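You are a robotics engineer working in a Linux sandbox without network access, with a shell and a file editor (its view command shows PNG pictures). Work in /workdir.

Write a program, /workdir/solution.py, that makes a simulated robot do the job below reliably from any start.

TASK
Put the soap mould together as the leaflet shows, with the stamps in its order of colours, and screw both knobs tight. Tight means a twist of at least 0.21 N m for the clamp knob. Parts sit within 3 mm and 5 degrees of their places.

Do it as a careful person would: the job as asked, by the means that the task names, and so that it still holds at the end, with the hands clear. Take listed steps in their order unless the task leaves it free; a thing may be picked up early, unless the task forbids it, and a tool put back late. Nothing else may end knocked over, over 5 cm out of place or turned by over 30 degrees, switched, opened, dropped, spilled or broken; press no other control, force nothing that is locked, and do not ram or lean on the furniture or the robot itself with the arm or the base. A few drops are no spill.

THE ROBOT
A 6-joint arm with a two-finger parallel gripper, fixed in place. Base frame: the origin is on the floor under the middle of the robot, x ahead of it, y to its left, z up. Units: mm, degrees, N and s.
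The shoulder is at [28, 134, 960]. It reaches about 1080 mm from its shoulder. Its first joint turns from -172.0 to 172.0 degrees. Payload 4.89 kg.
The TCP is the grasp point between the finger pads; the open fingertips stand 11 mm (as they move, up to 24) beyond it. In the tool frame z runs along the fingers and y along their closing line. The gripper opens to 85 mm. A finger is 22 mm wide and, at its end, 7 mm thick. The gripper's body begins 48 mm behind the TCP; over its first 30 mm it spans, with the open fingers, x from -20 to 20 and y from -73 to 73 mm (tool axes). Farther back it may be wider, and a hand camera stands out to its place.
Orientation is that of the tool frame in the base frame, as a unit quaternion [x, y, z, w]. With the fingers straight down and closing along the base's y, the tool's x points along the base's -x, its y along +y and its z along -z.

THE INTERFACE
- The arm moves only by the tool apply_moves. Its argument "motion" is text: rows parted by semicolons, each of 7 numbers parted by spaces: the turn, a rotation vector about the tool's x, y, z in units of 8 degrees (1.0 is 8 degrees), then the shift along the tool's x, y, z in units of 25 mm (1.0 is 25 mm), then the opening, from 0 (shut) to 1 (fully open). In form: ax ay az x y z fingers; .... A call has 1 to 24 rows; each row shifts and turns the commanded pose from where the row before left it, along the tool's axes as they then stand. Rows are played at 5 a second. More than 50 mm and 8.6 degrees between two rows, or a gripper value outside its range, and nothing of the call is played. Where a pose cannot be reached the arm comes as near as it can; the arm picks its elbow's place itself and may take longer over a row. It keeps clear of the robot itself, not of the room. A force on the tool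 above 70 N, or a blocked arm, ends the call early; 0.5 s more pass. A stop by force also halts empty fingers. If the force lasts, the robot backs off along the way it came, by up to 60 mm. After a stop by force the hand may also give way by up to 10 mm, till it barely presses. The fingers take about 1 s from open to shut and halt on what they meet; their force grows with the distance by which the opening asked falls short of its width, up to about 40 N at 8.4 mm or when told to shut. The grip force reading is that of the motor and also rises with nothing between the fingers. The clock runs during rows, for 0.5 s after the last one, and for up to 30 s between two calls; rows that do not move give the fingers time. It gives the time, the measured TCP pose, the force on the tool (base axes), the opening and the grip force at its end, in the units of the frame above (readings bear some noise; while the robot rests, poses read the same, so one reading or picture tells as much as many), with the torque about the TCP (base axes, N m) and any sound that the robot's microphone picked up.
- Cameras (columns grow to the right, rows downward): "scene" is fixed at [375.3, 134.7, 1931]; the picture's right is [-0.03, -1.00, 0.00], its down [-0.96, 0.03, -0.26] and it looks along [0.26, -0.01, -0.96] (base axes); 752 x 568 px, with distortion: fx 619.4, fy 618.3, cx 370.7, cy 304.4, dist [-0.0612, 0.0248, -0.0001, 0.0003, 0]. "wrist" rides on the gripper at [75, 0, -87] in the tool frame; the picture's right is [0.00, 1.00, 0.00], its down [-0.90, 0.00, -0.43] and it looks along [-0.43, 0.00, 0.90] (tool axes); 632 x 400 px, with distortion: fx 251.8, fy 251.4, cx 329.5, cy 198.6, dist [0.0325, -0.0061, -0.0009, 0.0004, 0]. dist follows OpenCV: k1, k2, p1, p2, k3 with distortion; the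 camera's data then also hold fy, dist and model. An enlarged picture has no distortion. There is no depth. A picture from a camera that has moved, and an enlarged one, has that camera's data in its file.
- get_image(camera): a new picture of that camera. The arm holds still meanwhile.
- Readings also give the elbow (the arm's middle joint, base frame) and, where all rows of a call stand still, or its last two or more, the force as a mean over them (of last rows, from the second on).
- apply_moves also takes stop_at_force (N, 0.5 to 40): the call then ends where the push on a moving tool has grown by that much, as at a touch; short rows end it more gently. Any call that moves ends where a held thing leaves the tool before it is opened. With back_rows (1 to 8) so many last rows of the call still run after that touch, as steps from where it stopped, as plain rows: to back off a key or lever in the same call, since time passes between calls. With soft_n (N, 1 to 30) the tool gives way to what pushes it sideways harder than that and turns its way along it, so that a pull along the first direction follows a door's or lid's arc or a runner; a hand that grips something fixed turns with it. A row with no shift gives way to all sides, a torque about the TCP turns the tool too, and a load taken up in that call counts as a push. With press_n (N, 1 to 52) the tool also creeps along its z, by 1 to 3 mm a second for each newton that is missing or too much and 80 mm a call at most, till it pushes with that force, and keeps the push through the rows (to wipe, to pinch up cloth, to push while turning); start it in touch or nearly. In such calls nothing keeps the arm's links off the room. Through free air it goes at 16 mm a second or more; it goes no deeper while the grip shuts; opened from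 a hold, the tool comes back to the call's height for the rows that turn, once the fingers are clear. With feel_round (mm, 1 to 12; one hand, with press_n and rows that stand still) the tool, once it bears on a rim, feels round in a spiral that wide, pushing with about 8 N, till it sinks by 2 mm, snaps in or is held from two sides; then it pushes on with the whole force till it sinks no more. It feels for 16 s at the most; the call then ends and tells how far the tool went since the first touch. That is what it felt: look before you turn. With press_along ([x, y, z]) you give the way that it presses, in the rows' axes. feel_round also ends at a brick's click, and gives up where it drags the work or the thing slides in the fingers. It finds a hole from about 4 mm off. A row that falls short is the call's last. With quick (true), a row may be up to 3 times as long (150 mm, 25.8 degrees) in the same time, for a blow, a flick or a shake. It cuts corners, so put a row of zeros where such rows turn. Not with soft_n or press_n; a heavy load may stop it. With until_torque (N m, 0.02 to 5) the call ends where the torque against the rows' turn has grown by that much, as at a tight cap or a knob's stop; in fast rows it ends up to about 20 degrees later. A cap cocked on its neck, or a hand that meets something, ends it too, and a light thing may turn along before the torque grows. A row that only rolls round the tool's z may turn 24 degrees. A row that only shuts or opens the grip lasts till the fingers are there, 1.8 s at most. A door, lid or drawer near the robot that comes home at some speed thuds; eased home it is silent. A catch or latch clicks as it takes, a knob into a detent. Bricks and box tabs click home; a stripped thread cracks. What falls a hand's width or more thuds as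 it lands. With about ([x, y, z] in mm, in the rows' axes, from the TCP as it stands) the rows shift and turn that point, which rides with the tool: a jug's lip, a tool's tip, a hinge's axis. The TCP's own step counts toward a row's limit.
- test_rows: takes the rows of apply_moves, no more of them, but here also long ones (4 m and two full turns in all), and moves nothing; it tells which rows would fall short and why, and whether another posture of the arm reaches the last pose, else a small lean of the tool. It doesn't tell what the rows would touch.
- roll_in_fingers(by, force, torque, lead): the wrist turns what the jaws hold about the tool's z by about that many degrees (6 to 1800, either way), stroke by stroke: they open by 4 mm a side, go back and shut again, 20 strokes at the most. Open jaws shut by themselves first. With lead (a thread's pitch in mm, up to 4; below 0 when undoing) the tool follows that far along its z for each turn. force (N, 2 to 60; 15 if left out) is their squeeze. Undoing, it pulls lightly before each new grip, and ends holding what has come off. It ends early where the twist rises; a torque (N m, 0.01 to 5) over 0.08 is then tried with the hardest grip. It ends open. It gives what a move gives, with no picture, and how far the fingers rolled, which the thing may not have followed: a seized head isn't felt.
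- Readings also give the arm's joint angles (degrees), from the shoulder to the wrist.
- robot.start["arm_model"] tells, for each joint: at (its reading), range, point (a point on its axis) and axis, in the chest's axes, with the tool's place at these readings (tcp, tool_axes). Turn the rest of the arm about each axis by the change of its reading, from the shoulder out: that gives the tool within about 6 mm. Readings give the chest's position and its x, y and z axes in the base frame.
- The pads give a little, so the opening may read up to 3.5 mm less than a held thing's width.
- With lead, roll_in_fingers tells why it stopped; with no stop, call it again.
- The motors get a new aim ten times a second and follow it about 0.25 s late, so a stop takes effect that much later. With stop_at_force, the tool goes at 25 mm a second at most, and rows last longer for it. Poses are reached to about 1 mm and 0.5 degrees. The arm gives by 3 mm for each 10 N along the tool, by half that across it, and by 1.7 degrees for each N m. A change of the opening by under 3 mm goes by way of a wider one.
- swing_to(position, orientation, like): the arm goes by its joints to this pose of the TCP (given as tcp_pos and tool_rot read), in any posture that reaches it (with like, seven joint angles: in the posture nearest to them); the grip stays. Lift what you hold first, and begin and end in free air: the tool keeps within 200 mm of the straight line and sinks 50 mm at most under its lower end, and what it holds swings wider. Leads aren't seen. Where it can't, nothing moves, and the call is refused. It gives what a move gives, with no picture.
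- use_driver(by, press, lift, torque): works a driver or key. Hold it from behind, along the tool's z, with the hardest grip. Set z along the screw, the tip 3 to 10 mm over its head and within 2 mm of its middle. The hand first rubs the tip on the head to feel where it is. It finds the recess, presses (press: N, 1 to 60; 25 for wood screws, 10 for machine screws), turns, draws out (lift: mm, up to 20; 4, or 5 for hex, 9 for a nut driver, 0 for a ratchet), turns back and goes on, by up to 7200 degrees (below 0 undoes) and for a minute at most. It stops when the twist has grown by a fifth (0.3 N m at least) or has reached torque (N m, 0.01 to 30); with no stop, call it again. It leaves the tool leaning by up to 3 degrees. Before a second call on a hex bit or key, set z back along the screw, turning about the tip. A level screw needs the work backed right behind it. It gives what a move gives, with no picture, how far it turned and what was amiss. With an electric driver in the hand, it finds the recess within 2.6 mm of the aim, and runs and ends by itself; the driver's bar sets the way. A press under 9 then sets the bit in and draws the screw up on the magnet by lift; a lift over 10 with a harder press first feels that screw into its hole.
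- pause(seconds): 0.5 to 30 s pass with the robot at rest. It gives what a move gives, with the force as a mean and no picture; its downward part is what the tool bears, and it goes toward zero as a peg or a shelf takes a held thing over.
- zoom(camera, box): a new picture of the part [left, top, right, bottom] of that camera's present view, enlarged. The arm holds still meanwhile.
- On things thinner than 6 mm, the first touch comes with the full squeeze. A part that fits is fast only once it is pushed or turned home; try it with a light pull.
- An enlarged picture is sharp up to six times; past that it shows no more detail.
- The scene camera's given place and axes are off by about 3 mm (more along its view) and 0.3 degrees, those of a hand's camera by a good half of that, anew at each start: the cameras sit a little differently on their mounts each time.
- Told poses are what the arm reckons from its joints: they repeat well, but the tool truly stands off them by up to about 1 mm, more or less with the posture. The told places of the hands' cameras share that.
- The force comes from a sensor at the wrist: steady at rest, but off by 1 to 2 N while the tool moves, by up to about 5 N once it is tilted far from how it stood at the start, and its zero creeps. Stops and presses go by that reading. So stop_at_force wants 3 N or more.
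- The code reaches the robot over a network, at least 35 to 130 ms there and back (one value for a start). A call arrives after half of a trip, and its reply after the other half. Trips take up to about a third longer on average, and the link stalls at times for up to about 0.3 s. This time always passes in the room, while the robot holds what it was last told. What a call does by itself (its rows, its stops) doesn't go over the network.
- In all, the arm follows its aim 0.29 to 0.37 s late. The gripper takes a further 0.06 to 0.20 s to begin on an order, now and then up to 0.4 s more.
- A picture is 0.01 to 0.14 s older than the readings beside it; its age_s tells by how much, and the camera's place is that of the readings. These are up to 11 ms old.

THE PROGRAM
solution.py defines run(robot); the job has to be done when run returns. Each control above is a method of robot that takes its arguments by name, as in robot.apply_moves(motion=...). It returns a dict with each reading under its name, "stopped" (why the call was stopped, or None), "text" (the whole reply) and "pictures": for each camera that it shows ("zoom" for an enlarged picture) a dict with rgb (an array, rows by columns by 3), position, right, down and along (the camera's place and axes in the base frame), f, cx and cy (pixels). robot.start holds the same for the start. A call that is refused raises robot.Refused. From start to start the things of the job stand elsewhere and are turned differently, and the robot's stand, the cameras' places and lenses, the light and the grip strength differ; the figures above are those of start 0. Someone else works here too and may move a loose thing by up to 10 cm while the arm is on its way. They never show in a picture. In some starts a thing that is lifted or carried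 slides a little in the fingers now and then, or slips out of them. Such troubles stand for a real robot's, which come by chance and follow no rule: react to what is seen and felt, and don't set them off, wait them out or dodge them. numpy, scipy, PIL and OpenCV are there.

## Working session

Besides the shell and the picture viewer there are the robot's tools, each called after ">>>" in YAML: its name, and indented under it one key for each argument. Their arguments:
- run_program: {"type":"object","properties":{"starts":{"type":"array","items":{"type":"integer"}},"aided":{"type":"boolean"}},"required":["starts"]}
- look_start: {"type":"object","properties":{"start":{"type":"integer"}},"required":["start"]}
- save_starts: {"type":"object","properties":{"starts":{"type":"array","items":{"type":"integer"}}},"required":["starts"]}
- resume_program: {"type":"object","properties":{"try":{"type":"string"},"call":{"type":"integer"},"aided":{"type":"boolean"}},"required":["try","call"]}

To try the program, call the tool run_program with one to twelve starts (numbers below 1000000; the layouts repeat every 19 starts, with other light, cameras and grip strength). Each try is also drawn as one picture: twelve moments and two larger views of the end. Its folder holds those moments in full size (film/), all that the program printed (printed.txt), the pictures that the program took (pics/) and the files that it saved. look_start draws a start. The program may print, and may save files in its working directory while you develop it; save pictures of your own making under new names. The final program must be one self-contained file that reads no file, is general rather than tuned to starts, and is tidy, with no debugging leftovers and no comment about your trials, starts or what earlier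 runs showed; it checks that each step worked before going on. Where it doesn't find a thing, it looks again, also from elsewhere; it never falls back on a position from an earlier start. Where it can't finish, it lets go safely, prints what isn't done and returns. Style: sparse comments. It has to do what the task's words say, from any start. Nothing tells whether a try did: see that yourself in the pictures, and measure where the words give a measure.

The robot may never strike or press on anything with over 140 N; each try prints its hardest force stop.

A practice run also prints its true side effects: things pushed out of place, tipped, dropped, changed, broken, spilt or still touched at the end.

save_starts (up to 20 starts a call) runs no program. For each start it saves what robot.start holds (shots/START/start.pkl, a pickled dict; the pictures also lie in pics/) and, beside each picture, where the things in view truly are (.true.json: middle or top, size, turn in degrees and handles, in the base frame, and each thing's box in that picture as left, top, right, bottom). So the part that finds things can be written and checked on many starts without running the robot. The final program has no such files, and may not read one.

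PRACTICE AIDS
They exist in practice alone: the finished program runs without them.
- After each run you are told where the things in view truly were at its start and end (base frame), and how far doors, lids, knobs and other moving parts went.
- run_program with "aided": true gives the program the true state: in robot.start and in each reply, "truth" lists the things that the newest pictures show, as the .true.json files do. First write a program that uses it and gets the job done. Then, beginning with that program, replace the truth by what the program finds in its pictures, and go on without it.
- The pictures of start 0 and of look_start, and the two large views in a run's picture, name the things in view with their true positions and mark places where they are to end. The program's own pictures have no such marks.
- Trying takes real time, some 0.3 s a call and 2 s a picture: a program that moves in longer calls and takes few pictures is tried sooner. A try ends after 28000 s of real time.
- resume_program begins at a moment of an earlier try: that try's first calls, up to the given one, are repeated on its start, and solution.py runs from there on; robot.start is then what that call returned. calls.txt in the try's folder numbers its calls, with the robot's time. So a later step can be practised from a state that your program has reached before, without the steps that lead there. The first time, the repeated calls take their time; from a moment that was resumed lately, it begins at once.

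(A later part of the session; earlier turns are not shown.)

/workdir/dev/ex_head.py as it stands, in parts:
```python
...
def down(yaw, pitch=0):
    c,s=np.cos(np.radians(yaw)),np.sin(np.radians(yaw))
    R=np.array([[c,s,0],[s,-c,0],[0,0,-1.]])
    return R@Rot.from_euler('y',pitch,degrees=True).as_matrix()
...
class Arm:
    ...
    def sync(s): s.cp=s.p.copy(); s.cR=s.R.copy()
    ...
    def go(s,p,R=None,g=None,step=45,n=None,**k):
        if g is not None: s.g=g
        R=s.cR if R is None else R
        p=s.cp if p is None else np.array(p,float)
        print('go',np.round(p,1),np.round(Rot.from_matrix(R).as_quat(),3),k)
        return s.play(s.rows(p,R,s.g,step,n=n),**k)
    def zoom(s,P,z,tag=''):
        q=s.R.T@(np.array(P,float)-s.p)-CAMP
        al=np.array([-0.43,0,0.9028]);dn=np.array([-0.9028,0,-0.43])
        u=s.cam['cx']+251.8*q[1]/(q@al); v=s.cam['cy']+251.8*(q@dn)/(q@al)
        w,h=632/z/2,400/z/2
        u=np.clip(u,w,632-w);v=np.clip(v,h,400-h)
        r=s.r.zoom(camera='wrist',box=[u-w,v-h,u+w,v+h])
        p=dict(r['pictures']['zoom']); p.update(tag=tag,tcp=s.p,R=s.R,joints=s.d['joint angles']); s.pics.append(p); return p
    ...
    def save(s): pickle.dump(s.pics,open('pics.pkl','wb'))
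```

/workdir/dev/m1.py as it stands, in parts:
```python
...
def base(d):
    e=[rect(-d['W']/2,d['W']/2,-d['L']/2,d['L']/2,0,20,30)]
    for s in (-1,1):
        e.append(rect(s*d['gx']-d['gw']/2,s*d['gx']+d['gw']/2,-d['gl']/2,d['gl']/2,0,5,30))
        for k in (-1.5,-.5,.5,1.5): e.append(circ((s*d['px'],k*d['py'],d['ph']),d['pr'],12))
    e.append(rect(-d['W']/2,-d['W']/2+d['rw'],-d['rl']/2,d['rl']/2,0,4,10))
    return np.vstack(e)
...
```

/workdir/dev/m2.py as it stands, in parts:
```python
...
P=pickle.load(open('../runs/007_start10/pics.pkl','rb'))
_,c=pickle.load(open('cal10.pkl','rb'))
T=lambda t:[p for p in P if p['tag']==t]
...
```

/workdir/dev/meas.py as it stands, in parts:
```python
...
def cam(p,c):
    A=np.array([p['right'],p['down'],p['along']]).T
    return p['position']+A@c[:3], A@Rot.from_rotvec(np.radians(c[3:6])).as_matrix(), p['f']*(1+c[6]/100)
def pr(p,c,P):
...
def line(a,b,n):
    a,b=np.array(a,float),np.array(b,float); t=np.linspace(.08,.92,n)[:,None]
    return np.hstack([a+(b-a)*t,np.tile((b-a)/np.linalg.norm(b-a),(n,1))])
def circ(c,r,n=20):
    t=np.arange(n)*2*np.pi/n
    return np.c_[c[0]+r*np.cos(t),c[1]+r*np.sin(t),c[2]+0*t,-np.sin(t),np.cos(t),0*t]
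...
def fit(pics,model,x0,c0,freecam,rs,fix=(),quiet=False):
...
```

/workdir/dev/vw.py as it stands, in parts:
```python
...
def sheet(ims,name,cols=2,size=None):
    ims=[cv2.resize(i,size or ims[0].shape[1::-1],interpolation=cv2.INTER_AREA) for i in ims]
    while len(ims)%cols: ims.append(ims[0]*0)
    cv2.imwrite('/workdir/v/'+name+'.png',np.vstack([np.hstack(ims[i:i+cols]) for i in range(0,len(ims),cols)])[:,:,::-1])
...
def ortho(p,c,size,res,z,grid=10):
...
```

View /workdir/v/a.png

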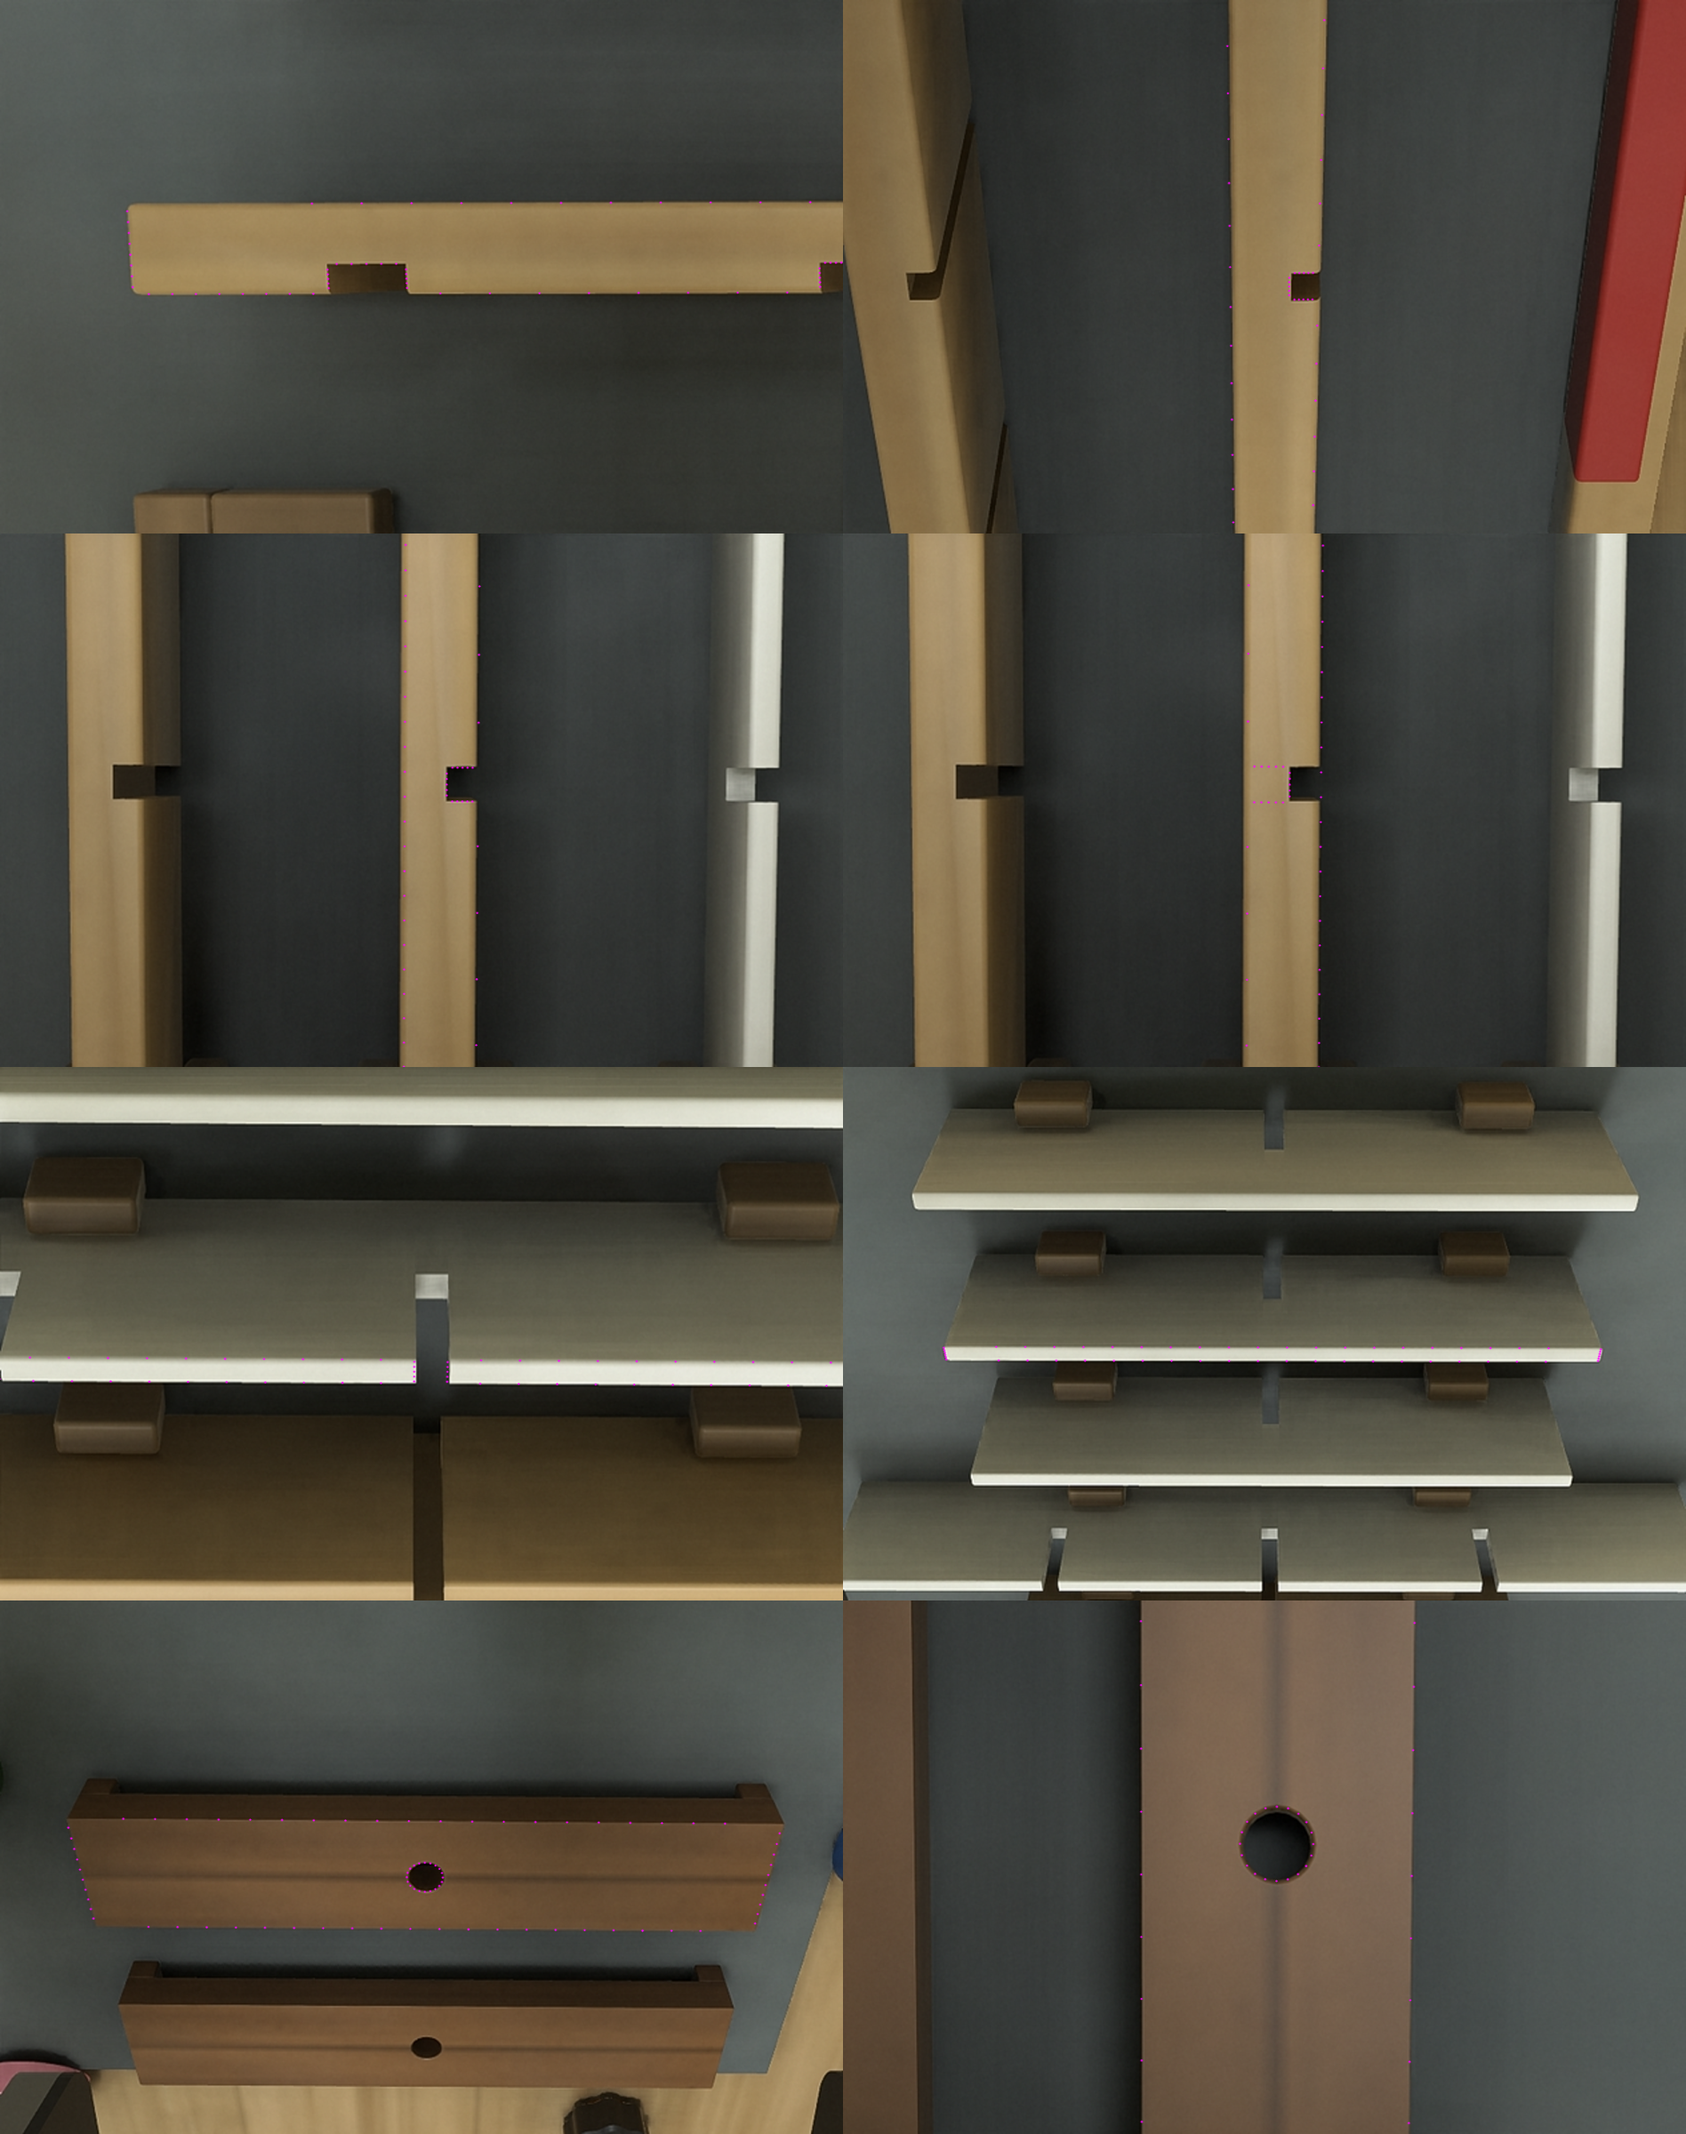

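View /workdir/v/b.png

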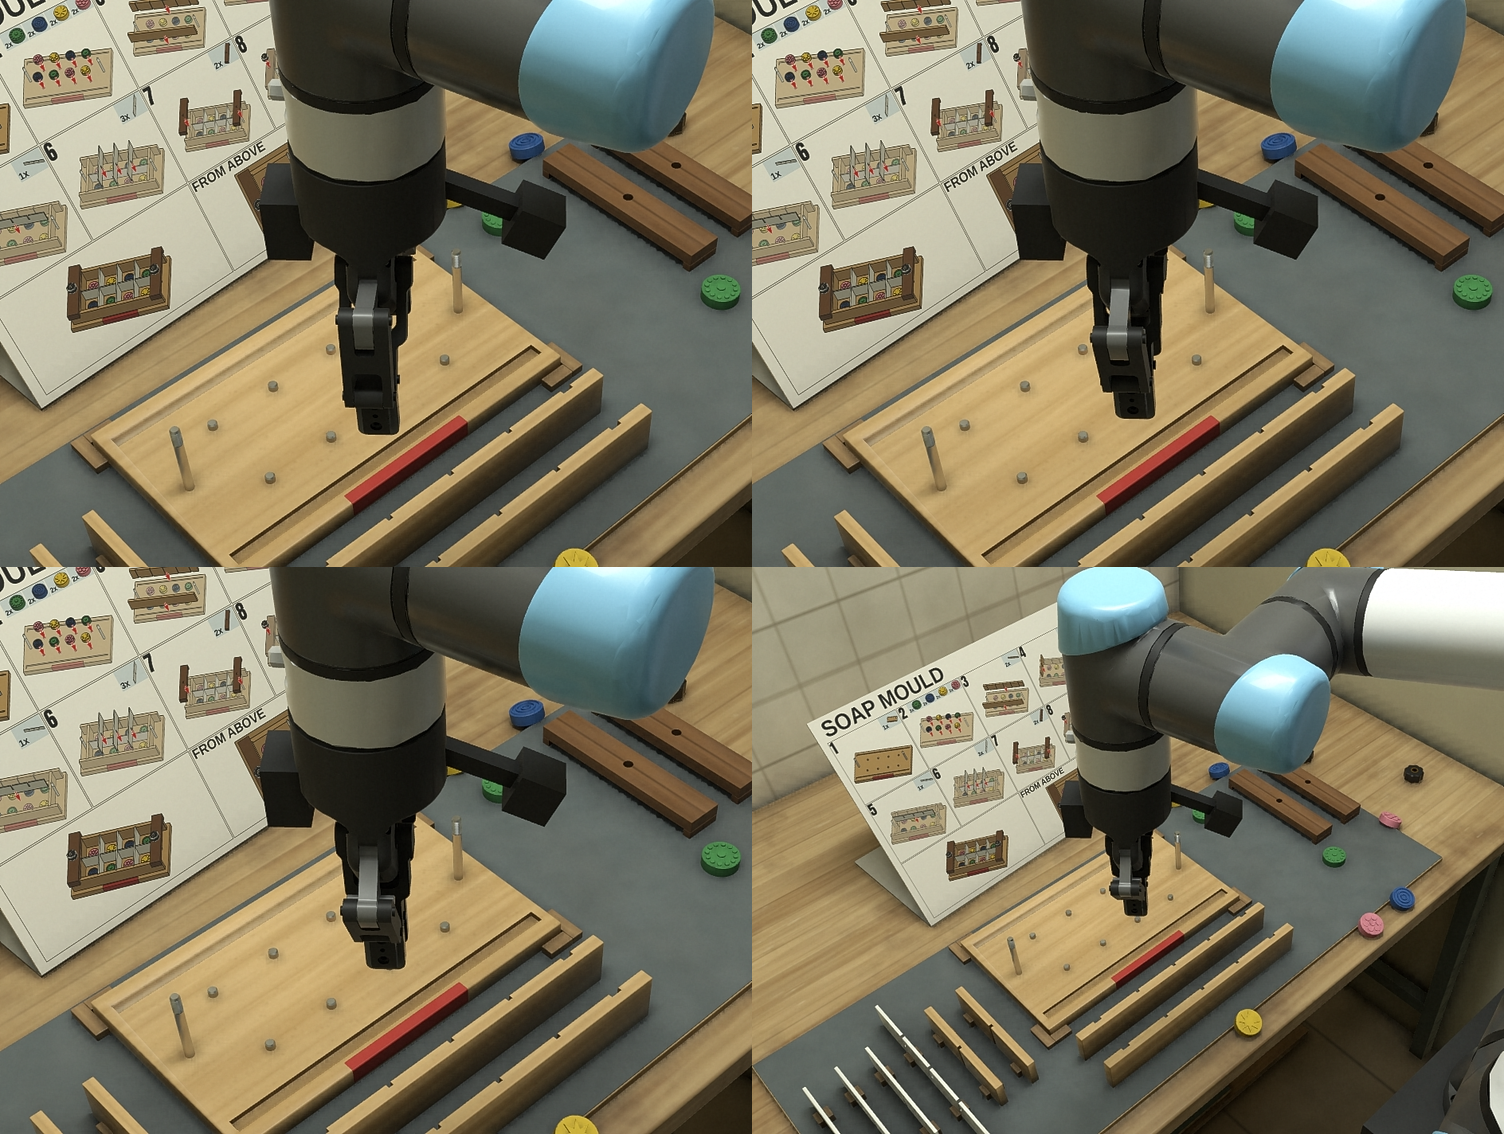

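```bash
cd /workdir
cd dev; python3 - <<'E'
from meas import *; from vw import *
import json,glob
P=pickle.load(open('../runs/007_start10/pics.pkl','rb'))
T=lambda t:[p for p in P if p['tag']==t]
sheet([p['rgb'] for p in T('grip')[4:8]],'b',2)
sheet([T('self')[i]['rgb'] for i in (0,1,2,3)],'c',2)
E
```

```text
(no output)
```

View /workdir/v/b.png

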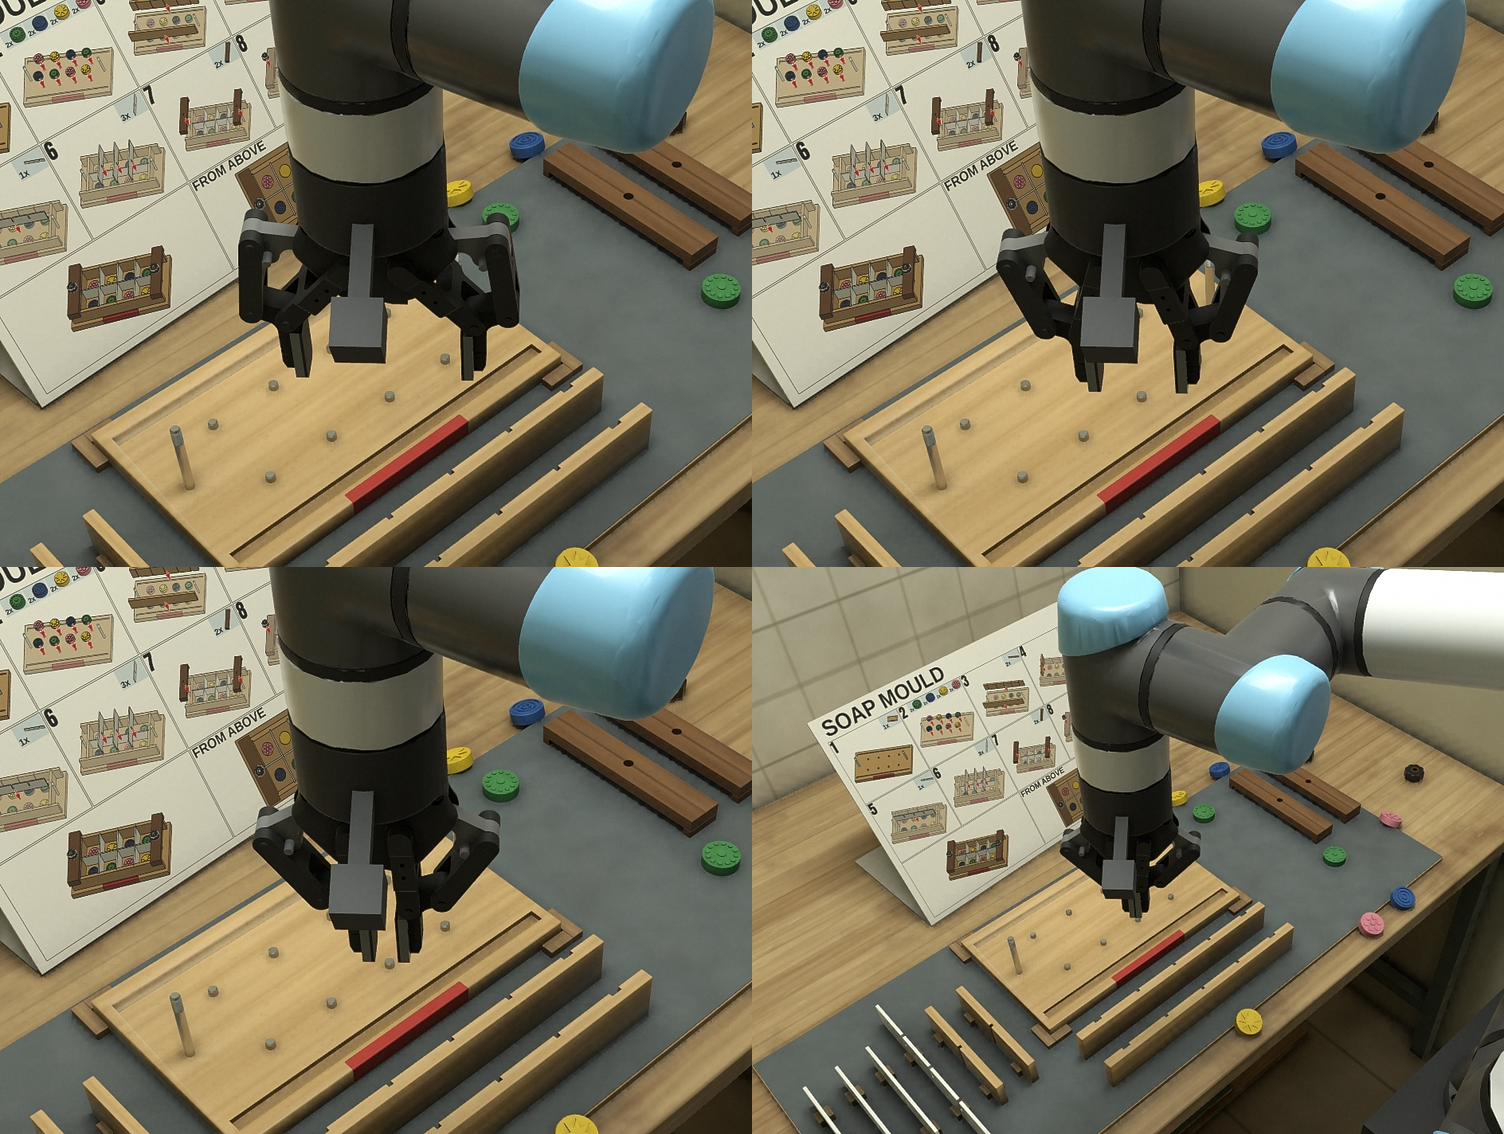

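```bash
cd /workdir; cat dev/ex_head.py > solution.py; cat >> solution.py <<'E'
def run(robot):
    # start 10
    a=Arm(robot)
    def look(*args,**k):
        a.sync(); return a.look(*args,**k)
    a.go([500,125,1000],down(180))
    B=np.array([613.2,125.3,766.2])
    for yaw,pitch,dist,off in ((180,10,300,-10),(180,-20,300,0),(90,-10,300,0),(270,-10,300,0)):
        look(B+[0,0,50],yaw,pitch,dist,1.3,'ov',off=off)
        for dy in (-141,141): a.zoom(B+[0,dy,55],6,'stud')
    a.sync(); a.go([500,-300,1000],down(180))
    for yaw,pitch in ((180,20),(180,-25),(90,-25),(250,-20)):
        look([615,-425,750],yaw,pitch,260,1.5,'ov',off=-5)
        a.zoom([615,-425,750],4,'knob')
    a.sync(); a.go([500,-225,1000],down(180))
    look([615,-225,760],90,-35,260,3,'bar',off=-5)
    for y in (-200,125,450):
        a.sync(); a.go([520,y,1230],down(180)); a.go(None)
        for dx in (-150,150,350):
          for dy in (-200,200):
            a.zoom([600+dx,y+dy,760],2.2,'high')
    a.save()
E
```

```text
(no output)
```

>>> run_program:
  starts: [10]

```text
start 10: the program ran to its end; ended at 54 s after 57 calls; force stops 0; side effects: none; picture: runs/008_start10/film.png
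truly, at the start (base frame, mm): mould side middle [467.0, 125.0, 771.0], turned -90.0 degrees; mould end middle [555.0, 340.0, 769.0], turned 0.0 degrees; clamp bar middle [615.0, -225.0, 759.0], turned -90.0 degrees; mould side middle [415.0, 125.0, 771.0], turned -90.0 degrees; mould end middle [555.0, 384.0, 769.0], turned 0.0 degrees; clamp bar middle [615.0, -291.0, 759.0], turned -90.0 degrees; long divider middle [555.0, 427.0, 769.0], turned 0.0 degrees; short divider middle [555.0, 466.0, 769.0], turned 0.0 degrees; short divider middle [555.0, 505.0, 769.0], turned 0.0 degrees; short divider middle [555.0, 544.0, 769.0], turned 0.0 degrees; flower stamp middle [362.0, -140.0, 751.0], turned -2.0 degrees; star stamp middle [364.0, 99.0, 752.0], turned 98.0 degrees; ring stamp middle [363.0, -211.0, 751.0], turned -37.0 degrees; pearl stamp middle [685.0, -130.0, 755.0], turned 75.0 degrees; ring stamp middle [749.0, -227.0, 751.0], turned 45.0 degrees; pearl stamp middle [483.0, -203.0, 755.0], turned -27.0 degrees
truly, at the end (base frame, mm): mould side middle [467.0, 125.0, 771.0], turned -90.0 degrees; mould end middle [555.0, 340.0, 769.0], turned 0.0 degrees; clamp bar middle [615.0, -225.0, 759.0], turned -90.0 degrees; mould side middle [415.0, 125.0, 771.0], turned -90.0 degrees; mould end middle [555.0, 384.0, 769.0], turned 0.0 degrees; clamp bar middle [615.0, -291.0, 759.0], turned -90.0 degrees; long divider middle [555.0, 427.0, 769.0], turned 0.0 degrees; short divider middle [555.0, 466.0, 769.0], turned 0.0 degrees; short divider middle [555.0, 505.0, 769.0], turned 0.0 degrees; short divider middle [555.0, 544.0, 769.0], turned 0.0 degrees; flower stamp middle [362.0, -140.0, 751.0], turned -2.0 degrees; star stamp middle [364.0, 99.0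, 752.0], turned 98.0 degrees; ring stamp middle [363.0, -211.0, 751.0], turned -37.0 degrees; pearl stamp middle [685.0, -130.0, 755.0], turned 75.0 degrees; ring stamp middle [749.0, -227.0, 751.0], turned 45.0 degrees; pearl stamp middle [483.0, -203.0, 755.0], turned -27.0 degrees
 -425.   902.6] [ 0.     0.985  0.    -0.174] {}
   22.6 [652.9, -425.3, 901.5] [-0.001, 0.985, 0.002, -0.175] [0.0, 1.4, -0.1] [-0.17, 0.0, 0.05] 85.1 0.1 None []
go [ 534.3 -425.   885.1] [ 0.     0.976 -0.     0.216] {}
   24.9 [534.5, -423.8, 886.2] [0.0, 0.976, -0.001, 0.217] [1.3, -1.3, -0.9] [0.16, 0.13, 0.09] 85.1 0.1 None []
go [ 615.  -344.3  885.1] [ 0.69   0.69  -0.153  0.153] {}
   28.3 [615.0, -345.1, 884.8] [0.691, 0.689, -0.156, 0.155] [-0.3, -0.4, -1.4] [-0.05, -0.07, 0.05] 85.1 0.1 None []
go [ 591.5 -489.5  891.6] [-0.565  0.807  0.1    0.142] {}
   33.7 [595.8, -446.3, 887.9] [-0.308, 0.934, 0.047, 0.176] [1.1, -1.5, 0.1] [0.19, 0.14, 0.09] 85.1 0.1 stopped in row 19: the arm was blocked (forearm on something outside); the commanded pose is now the measured one [('the forearm leant on something, up to 37 N', ''), ('stops so far', 1), ('stopped in row 19', 'the arm was blocked (forearm on something outside); the commanded pose is now the measured one')]
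go [ 500. -225. 1000.] [0. 1. 0. 0.] {}
   36.2 [499.9, -223.8, 999.9] [0.0, 1.0, 0.0, 0.001] [0.6, -0.1, -0.5] [0.02, 0.08, 0.0] 85.1 0.0 None [('stops so far', 1)]
go [ 615.  -122.1  879. ] [ 0.674  0.674 -0.213  0.213] {}
   39.3 [615.2, -123.0, 878.5] [0.674, 0.674, -0.213, 0.215] [-1.3, -0.4, -2.6] [-0.19, -0.18, 0.14] 85.1 0.1 None [('stops so far', 1)]
go [ 520. -200. 1230.] [0. 1. 0. 0.] {}
   43.5 [522.6, -200.6, 1229.7] [0.002, 1.0, 0.002, -0.001] [0.6, 0.3, -0.2] [-0.04, 0.08, -0.01] 85.1 0.1 None [('stops so far', 1)]
go [ 520. -200. 1230.] [0. 1. 0. 0.] {}
   44.5 [522.6, -200.6, 1229.7] [0.002, 1.0, 0.002, -0.001] [0.4, 0.4, -0.3] [-0.06, 0.06, -0.01] 85.1 0.0 None [('mean force', [0.43, 0.53, -0.26]), ('stops so far', 1)]
go [ 520.  125. 1230.] [0. 1. 0. 0.] {}
   47.7 [518.5, 125.4, 1229.1] [-0.002, 1.0, -0.004, -0.002] [0.4, 0.2, -0.3] [-0.01, 0.04, -0.01] 85.1 0.0 None [('stops so far', 1)]
go [ 520.  125. 1230.] [0. 1. 0. 0.] {}
   48.7 [518.7, 124.8, 1229.4] [-0.003, 1.0, -0.002, -0.002] [-0.1, -0.1, -0.3] [0.01, -0.02, 0.0] 85.1 0.1 None [('mean force', [-0.06, -0.07, -0.44]), ('stops so far', 1)]
go [ 520.  450. 1230.] [0. 1. 0. 0.] {}
   51.9 [520.7, 450.0, 1231.0] [0.003, 1.0, -0.001, 0.002] [0.3, 0.2, -0.6] [-0.01, 0.03, 0.0] 85.1 0.0 None [('stops so far', 1)]
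go [ 520.  450. 1230.] [0. 1. 0. 0.] {}
   52.9 [520.8, 450.0, 1230.9] [0.003, 1.0, 0.0, 0.002] [0.2, -0.8, -1.0] [0.11, 0.03, 0.0] 85.1 0.1 None [('mean force', [0.19, -0.62, -0.65]), ('stops so far', 1)]
```

```bash
cd /workdir/dev; python3 - <<'E'
from meas import *; from vw import *
P=pickle.load(open('../runs/008_start10/pics.pkl','rb'))
T=lambda t:[p for p in P if p['tag']==t]
sheet([T('stud')[2]['rgb'],T('stud')[5]['rgb'],T('bar')[0]['rgb']]+[p['rgb'] for p in T('knob')[:3]]+[T('high')[i]['rgb'] for i in (8,10,11)],'a',3)
E
```

```text
(no output)
```

View /workdir/v/a.png

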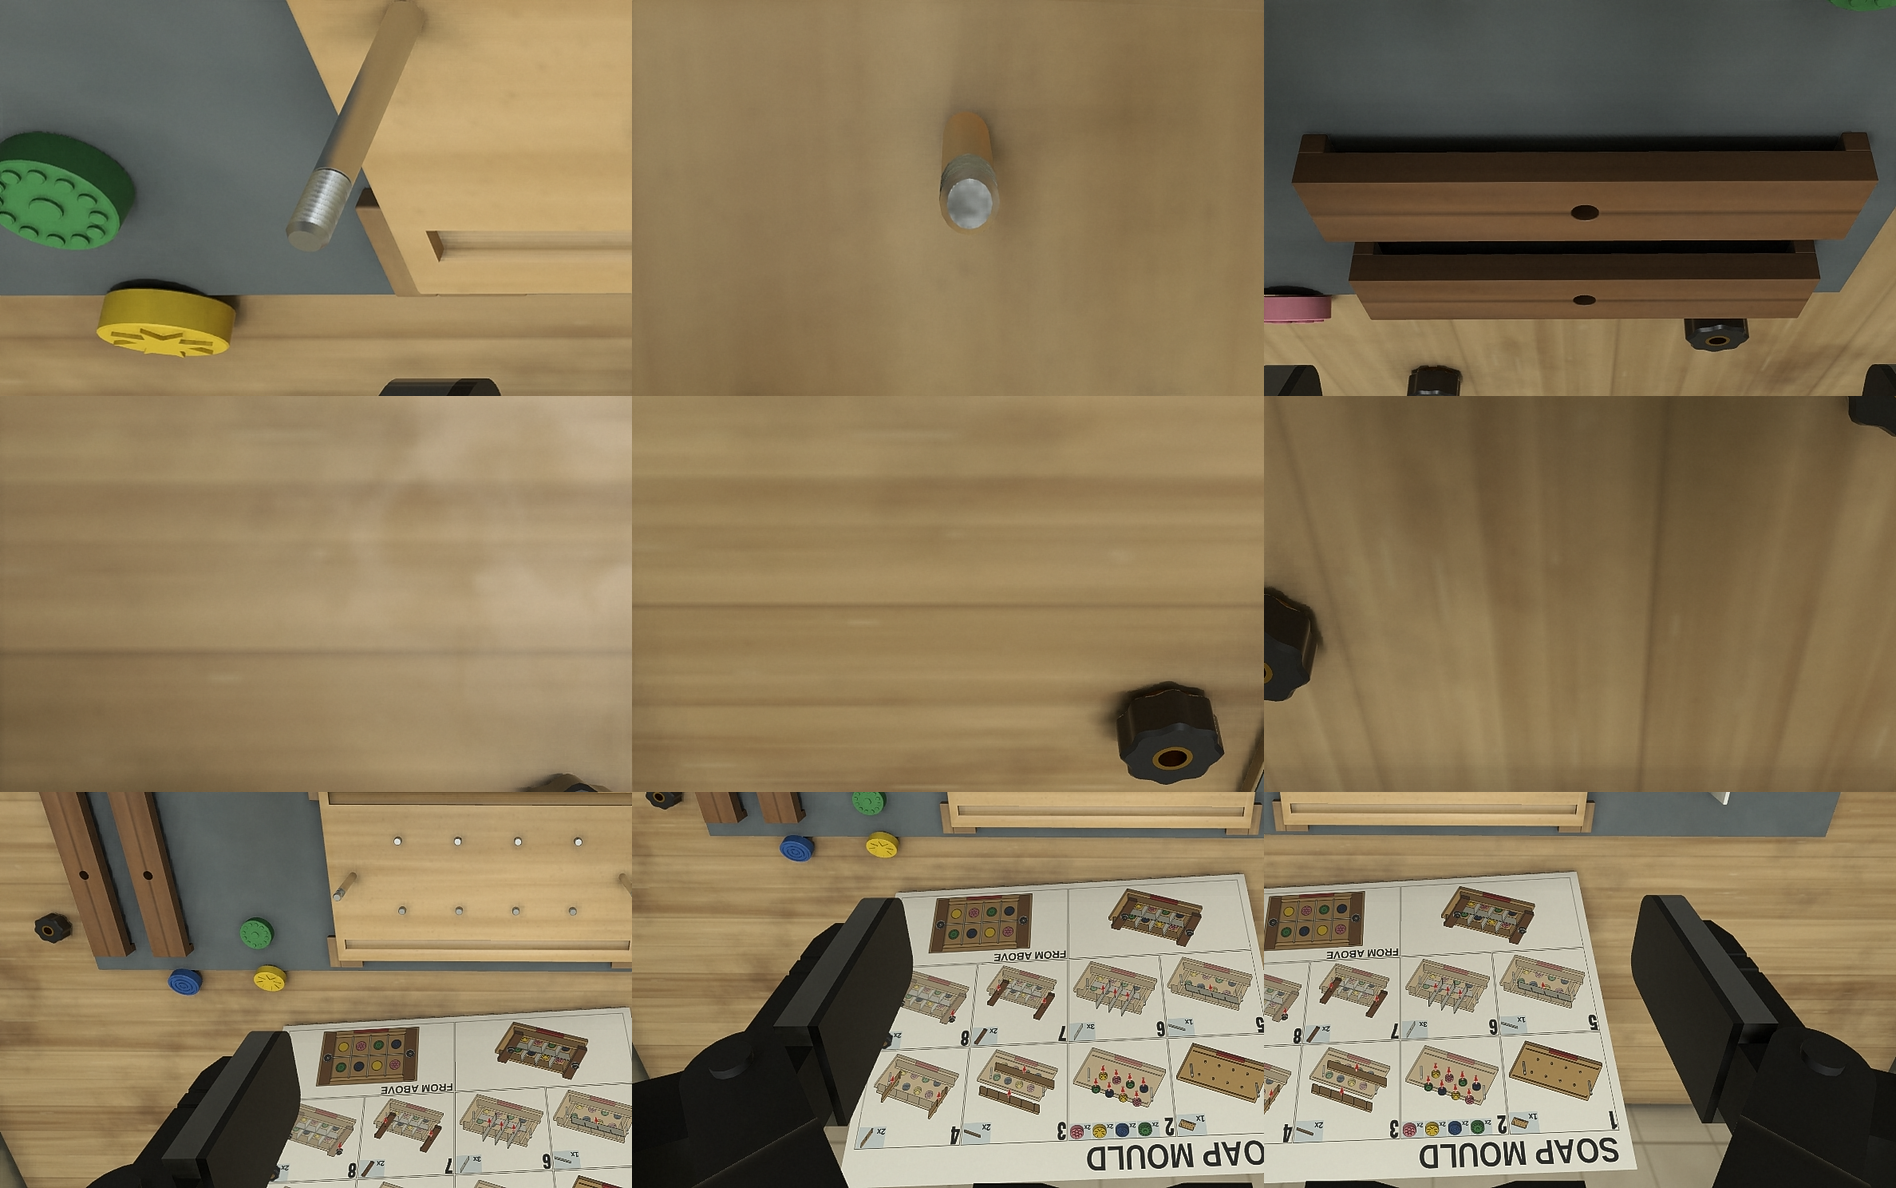

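```bash
cd /workdir/dev; python3 - <<'E'
from meas import *; from vw import *
P=pickle.load(open('../runs/008_start10/pics.pkl','rb'))
d,c=pickle.load(open('cal10.pkl','rb'))
def fixp(p):
    o,A,f=cam(p,c); q=dict(p); q.update(position=o,right=A[:,0],down=A[:,1],along=A[:,2]); return q
Q=[fixp(p) for p in P]
T=lambda t,P=Q:[p for p in P if p['tag']==t]
B=np.array([d['x'],d['y'],d['z']])
S=T('stud')
# stud tops
m=lambda d:np.vstack([circ((0,s*d['sy'],0),d['r'],24) for s in (-1,1)])
print(onz(S[2],305,235,835)-B,onz(S[5],969-632,202,835)-B)
for z in (830,833,836,839):
  e,_,ims=fit(T('stud',P),m,dict(x=613.2,y=125.3,z=z,yaw=0,sy=142,r=3.1),c,[],[2,1.5,1],fix=('r','yaw')); 
  e,_,ims=fit(T('stud',P),m,e,c,[],[1,.7,.5])
b=T('bar')[0]
print('bar top',onz(b,1293-1264,183,768.5),onz(b,1876-1264,180,768.5))
for u,v in ((1300,152),(1303,135),(1327,135),(1324,151),(1868,133),(1844,133),(1585,151)):
    r=bp(b,u-1264,v); t=(-225+18-b['position'][1])/r[1]; print(b['position']+t*r)
H=T('high')
print('mat',onz(H[8],98,969-792,748.5)-B,onz(H[11],1826-1264,836-792,748.5)-B)
print('leaflet',onz(H[10],896-632,892-792,742)-B,onz(H[10],1243-632,873-792,742)-B, onz(H[11],1577-1264,872-792,742)-B)
# orthophoto from all high views
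acc=np.zeros((700,1500,3));n=np.zeros((700,1500,1))
for p in H:
    p=dict(p); im=ortho(p,B+[50,0,0],(700,1500),1,749,0); 
    ok=(im.sum(2)>0)[...,None]&(im.max(2)>50)[...,None]
    dd=np.linalg.norm(np.dstack(np.meshgrid(B[0]+400-np.arange(700),B[1]+750-np.arange(1500),indexing='ij'))-p['position'][:2],axis=2)[...,None]
    w=cv2.erode(ok.astype(np.uint8),np.ones((5,5)))[...,None]*np.exp(-dd/10); acc+=w*im;n+=w
im=(acc/(n+1e-300)).astype(np.uint8)
for y in range(-700,701,100): cv2.putText(im,str(y),(750-y,690),0,.4,(255,255,0)); cv2.line(im,(750-y,670),(750-y,700),(255,255,0))
for x in range(-300,400,50): cv2.putText(im,str(x),(12,400-x),0,.4,(255,255,0)); cv2.line(im,(0,400-x),(30,400-x),(255,255,0))
sheet([im],'a',1)
s=pickle.load(open('../shots/0/start.pkl','rb'))['pictures']['scene']
def und(u,v):
    K=np.array([[s['f'],0,s['cx']],[0,s['fy'],s['cy']],[0,0,1]]); q=cv2.undistortPoints(np.array([[[u,v]]],float),K,s['dist'])[0,0]; return q*s['f']+[s['cx'],s['cy']]
print('table corners',[onz(s,*und(u,v),740)-[815,125,0] for u,v in ((36,396),(712,374),(77,27),(647,12))])
print('mat corners',[onz(s,*und(u,v),749)-[815,125,0] for u,v in ((145,371),(604,356),(156,203),(584,189))])
K=np.array([[s['f'],0,s['cx']],[0,s['f'],s['cy']],[0,0,1]])
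uv=np.array([und(*q) for q in ((258,22),(491,40),(466,181),(269,165))])
ok,rv,tv=cv2.solvePnP(np.array([[-210,297,0],[210,297,0],[210,0,0],[-210,0,0.]]),uv,K,None,flags=cv2.SOLVEPNP_IPPE)
A=np.array([s['right'],s['down'],s['along']]).T; R=A@cv2.Rodrigues(rv)[0]; t=A@tv.ravel()+s['position']; print(R,t, onz(s,*uv[2],741),onz(s,*uv[3],741))
E
```

```text
[  -1.9  -137.79   68.76] [  0.05 139.21  68.76]
{'x': 613.22, 'y': 125.24, 'z': 834.74, 'yaw': 0.0, 'sy': 138.86, 'r': 3.1} [-1.52  1.21  2.23 -0.22 -0.08  0.18  0.  ] med 0.698 195
{'x': 613.28, 'y': 125.25, 'z': 834.68, 'yaw': 0.07, 'sy': 138.84, 'r': 2.97} [-1.52  1.21  2.23 -0.22 -0.08  0.18  0.  ] med 0.401 196
{'x': 613.22, 'y': 125.24, 'z': 834.74, 'yaw': 0.0, 'sy': 138.86, 'r': 3.1} [-1.52  1.21  2.23 -0.22 -0.08  0.18  0.  ] med 0.689 194
{'x': 613.28, 'y': 125.25, 'z': 834.68, 'yaw': 0.07, 'sy': 138.84, 'r': 2.97} [-1.52  1.21  2.23 -0.22 -0.08  0.18  0.  ] med 0.402 196
{'x': 613.45, 'y': 123.03, 'z': 832.78, 'yaw': 0.0, 'sy': 143.65, 'r': 3.1} [-1.52  1.21  2.23 -0.22 -0.08  0.18  0.  ] med 2.782 94
{'x': 613.93, 'y': 122.35, 'z': 831.15, 'yaw': 0.24, 'sy': 143.97, 'r': 3.31} [-1.52  1.21  2.23 -0.22 -0.08  0.18  0.  ] med 1.684 99
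{'x': 613.27, 'y': 125.31, 'z': 838.69, 'yaw': 0.0, 'sy': 142.24, 'r': 3.1} [-1.52  1.21  2.23 -0.22 -0.08  0.18  0.  ] med 1.991 55
{'x': 613.76, 'y': 125.23, 'z': 838.89, 'yaw': 0.22, 'sy': 142.3, 'r': 3.17} [-1.52  1.21  2.23 -0.22 -0.08  0.18  0.  ] med 0.851 48
bar top [ 521.42 -207.39  768.5 ] [ 705.37 -206.45  768.5 ]
[ 521.62 -207.    756.57]
[ 521.35 -207.    749.62]
[ 529.21 -207.    749.64]
[ 529.3  -207.    756.19]
[ 706.68 -207.    749.25]
[ 698.8  -207.    749.23]
[ 613.68 -207.    756.41]
mat [ 118.43 -448.72  -17.74] [117.4  449.3  -17.74]
leaflet [ 197.81 -248.97  -24.24] [168.7  170.47 -24.24] [170.45 172.43 -24.24]
table corners [array([-278.38,  657.23,  740.  ]), array([-277.89, -666.88,  740.  ]), array([579.57, 662.38, 740.  ]), array([ 577.71, -672.14,  740.  ])]
mat corners [array([-236.45,  440.86,  749.  ]), array([-235.75, -452.08,  749.  ]), array([117.96, 440.85, 749.  ]), array([ 120.97, -457.36,  749.  ])]
[[-0.13  0.51 -0.85]
 [-0.99 -0.06  0.11]
 [ 0.    0.86  0.52]] [988.35 122.83 745.5 ] [965.03 -85.96 741.  ] [1016.33  331.14  741.  ]
```

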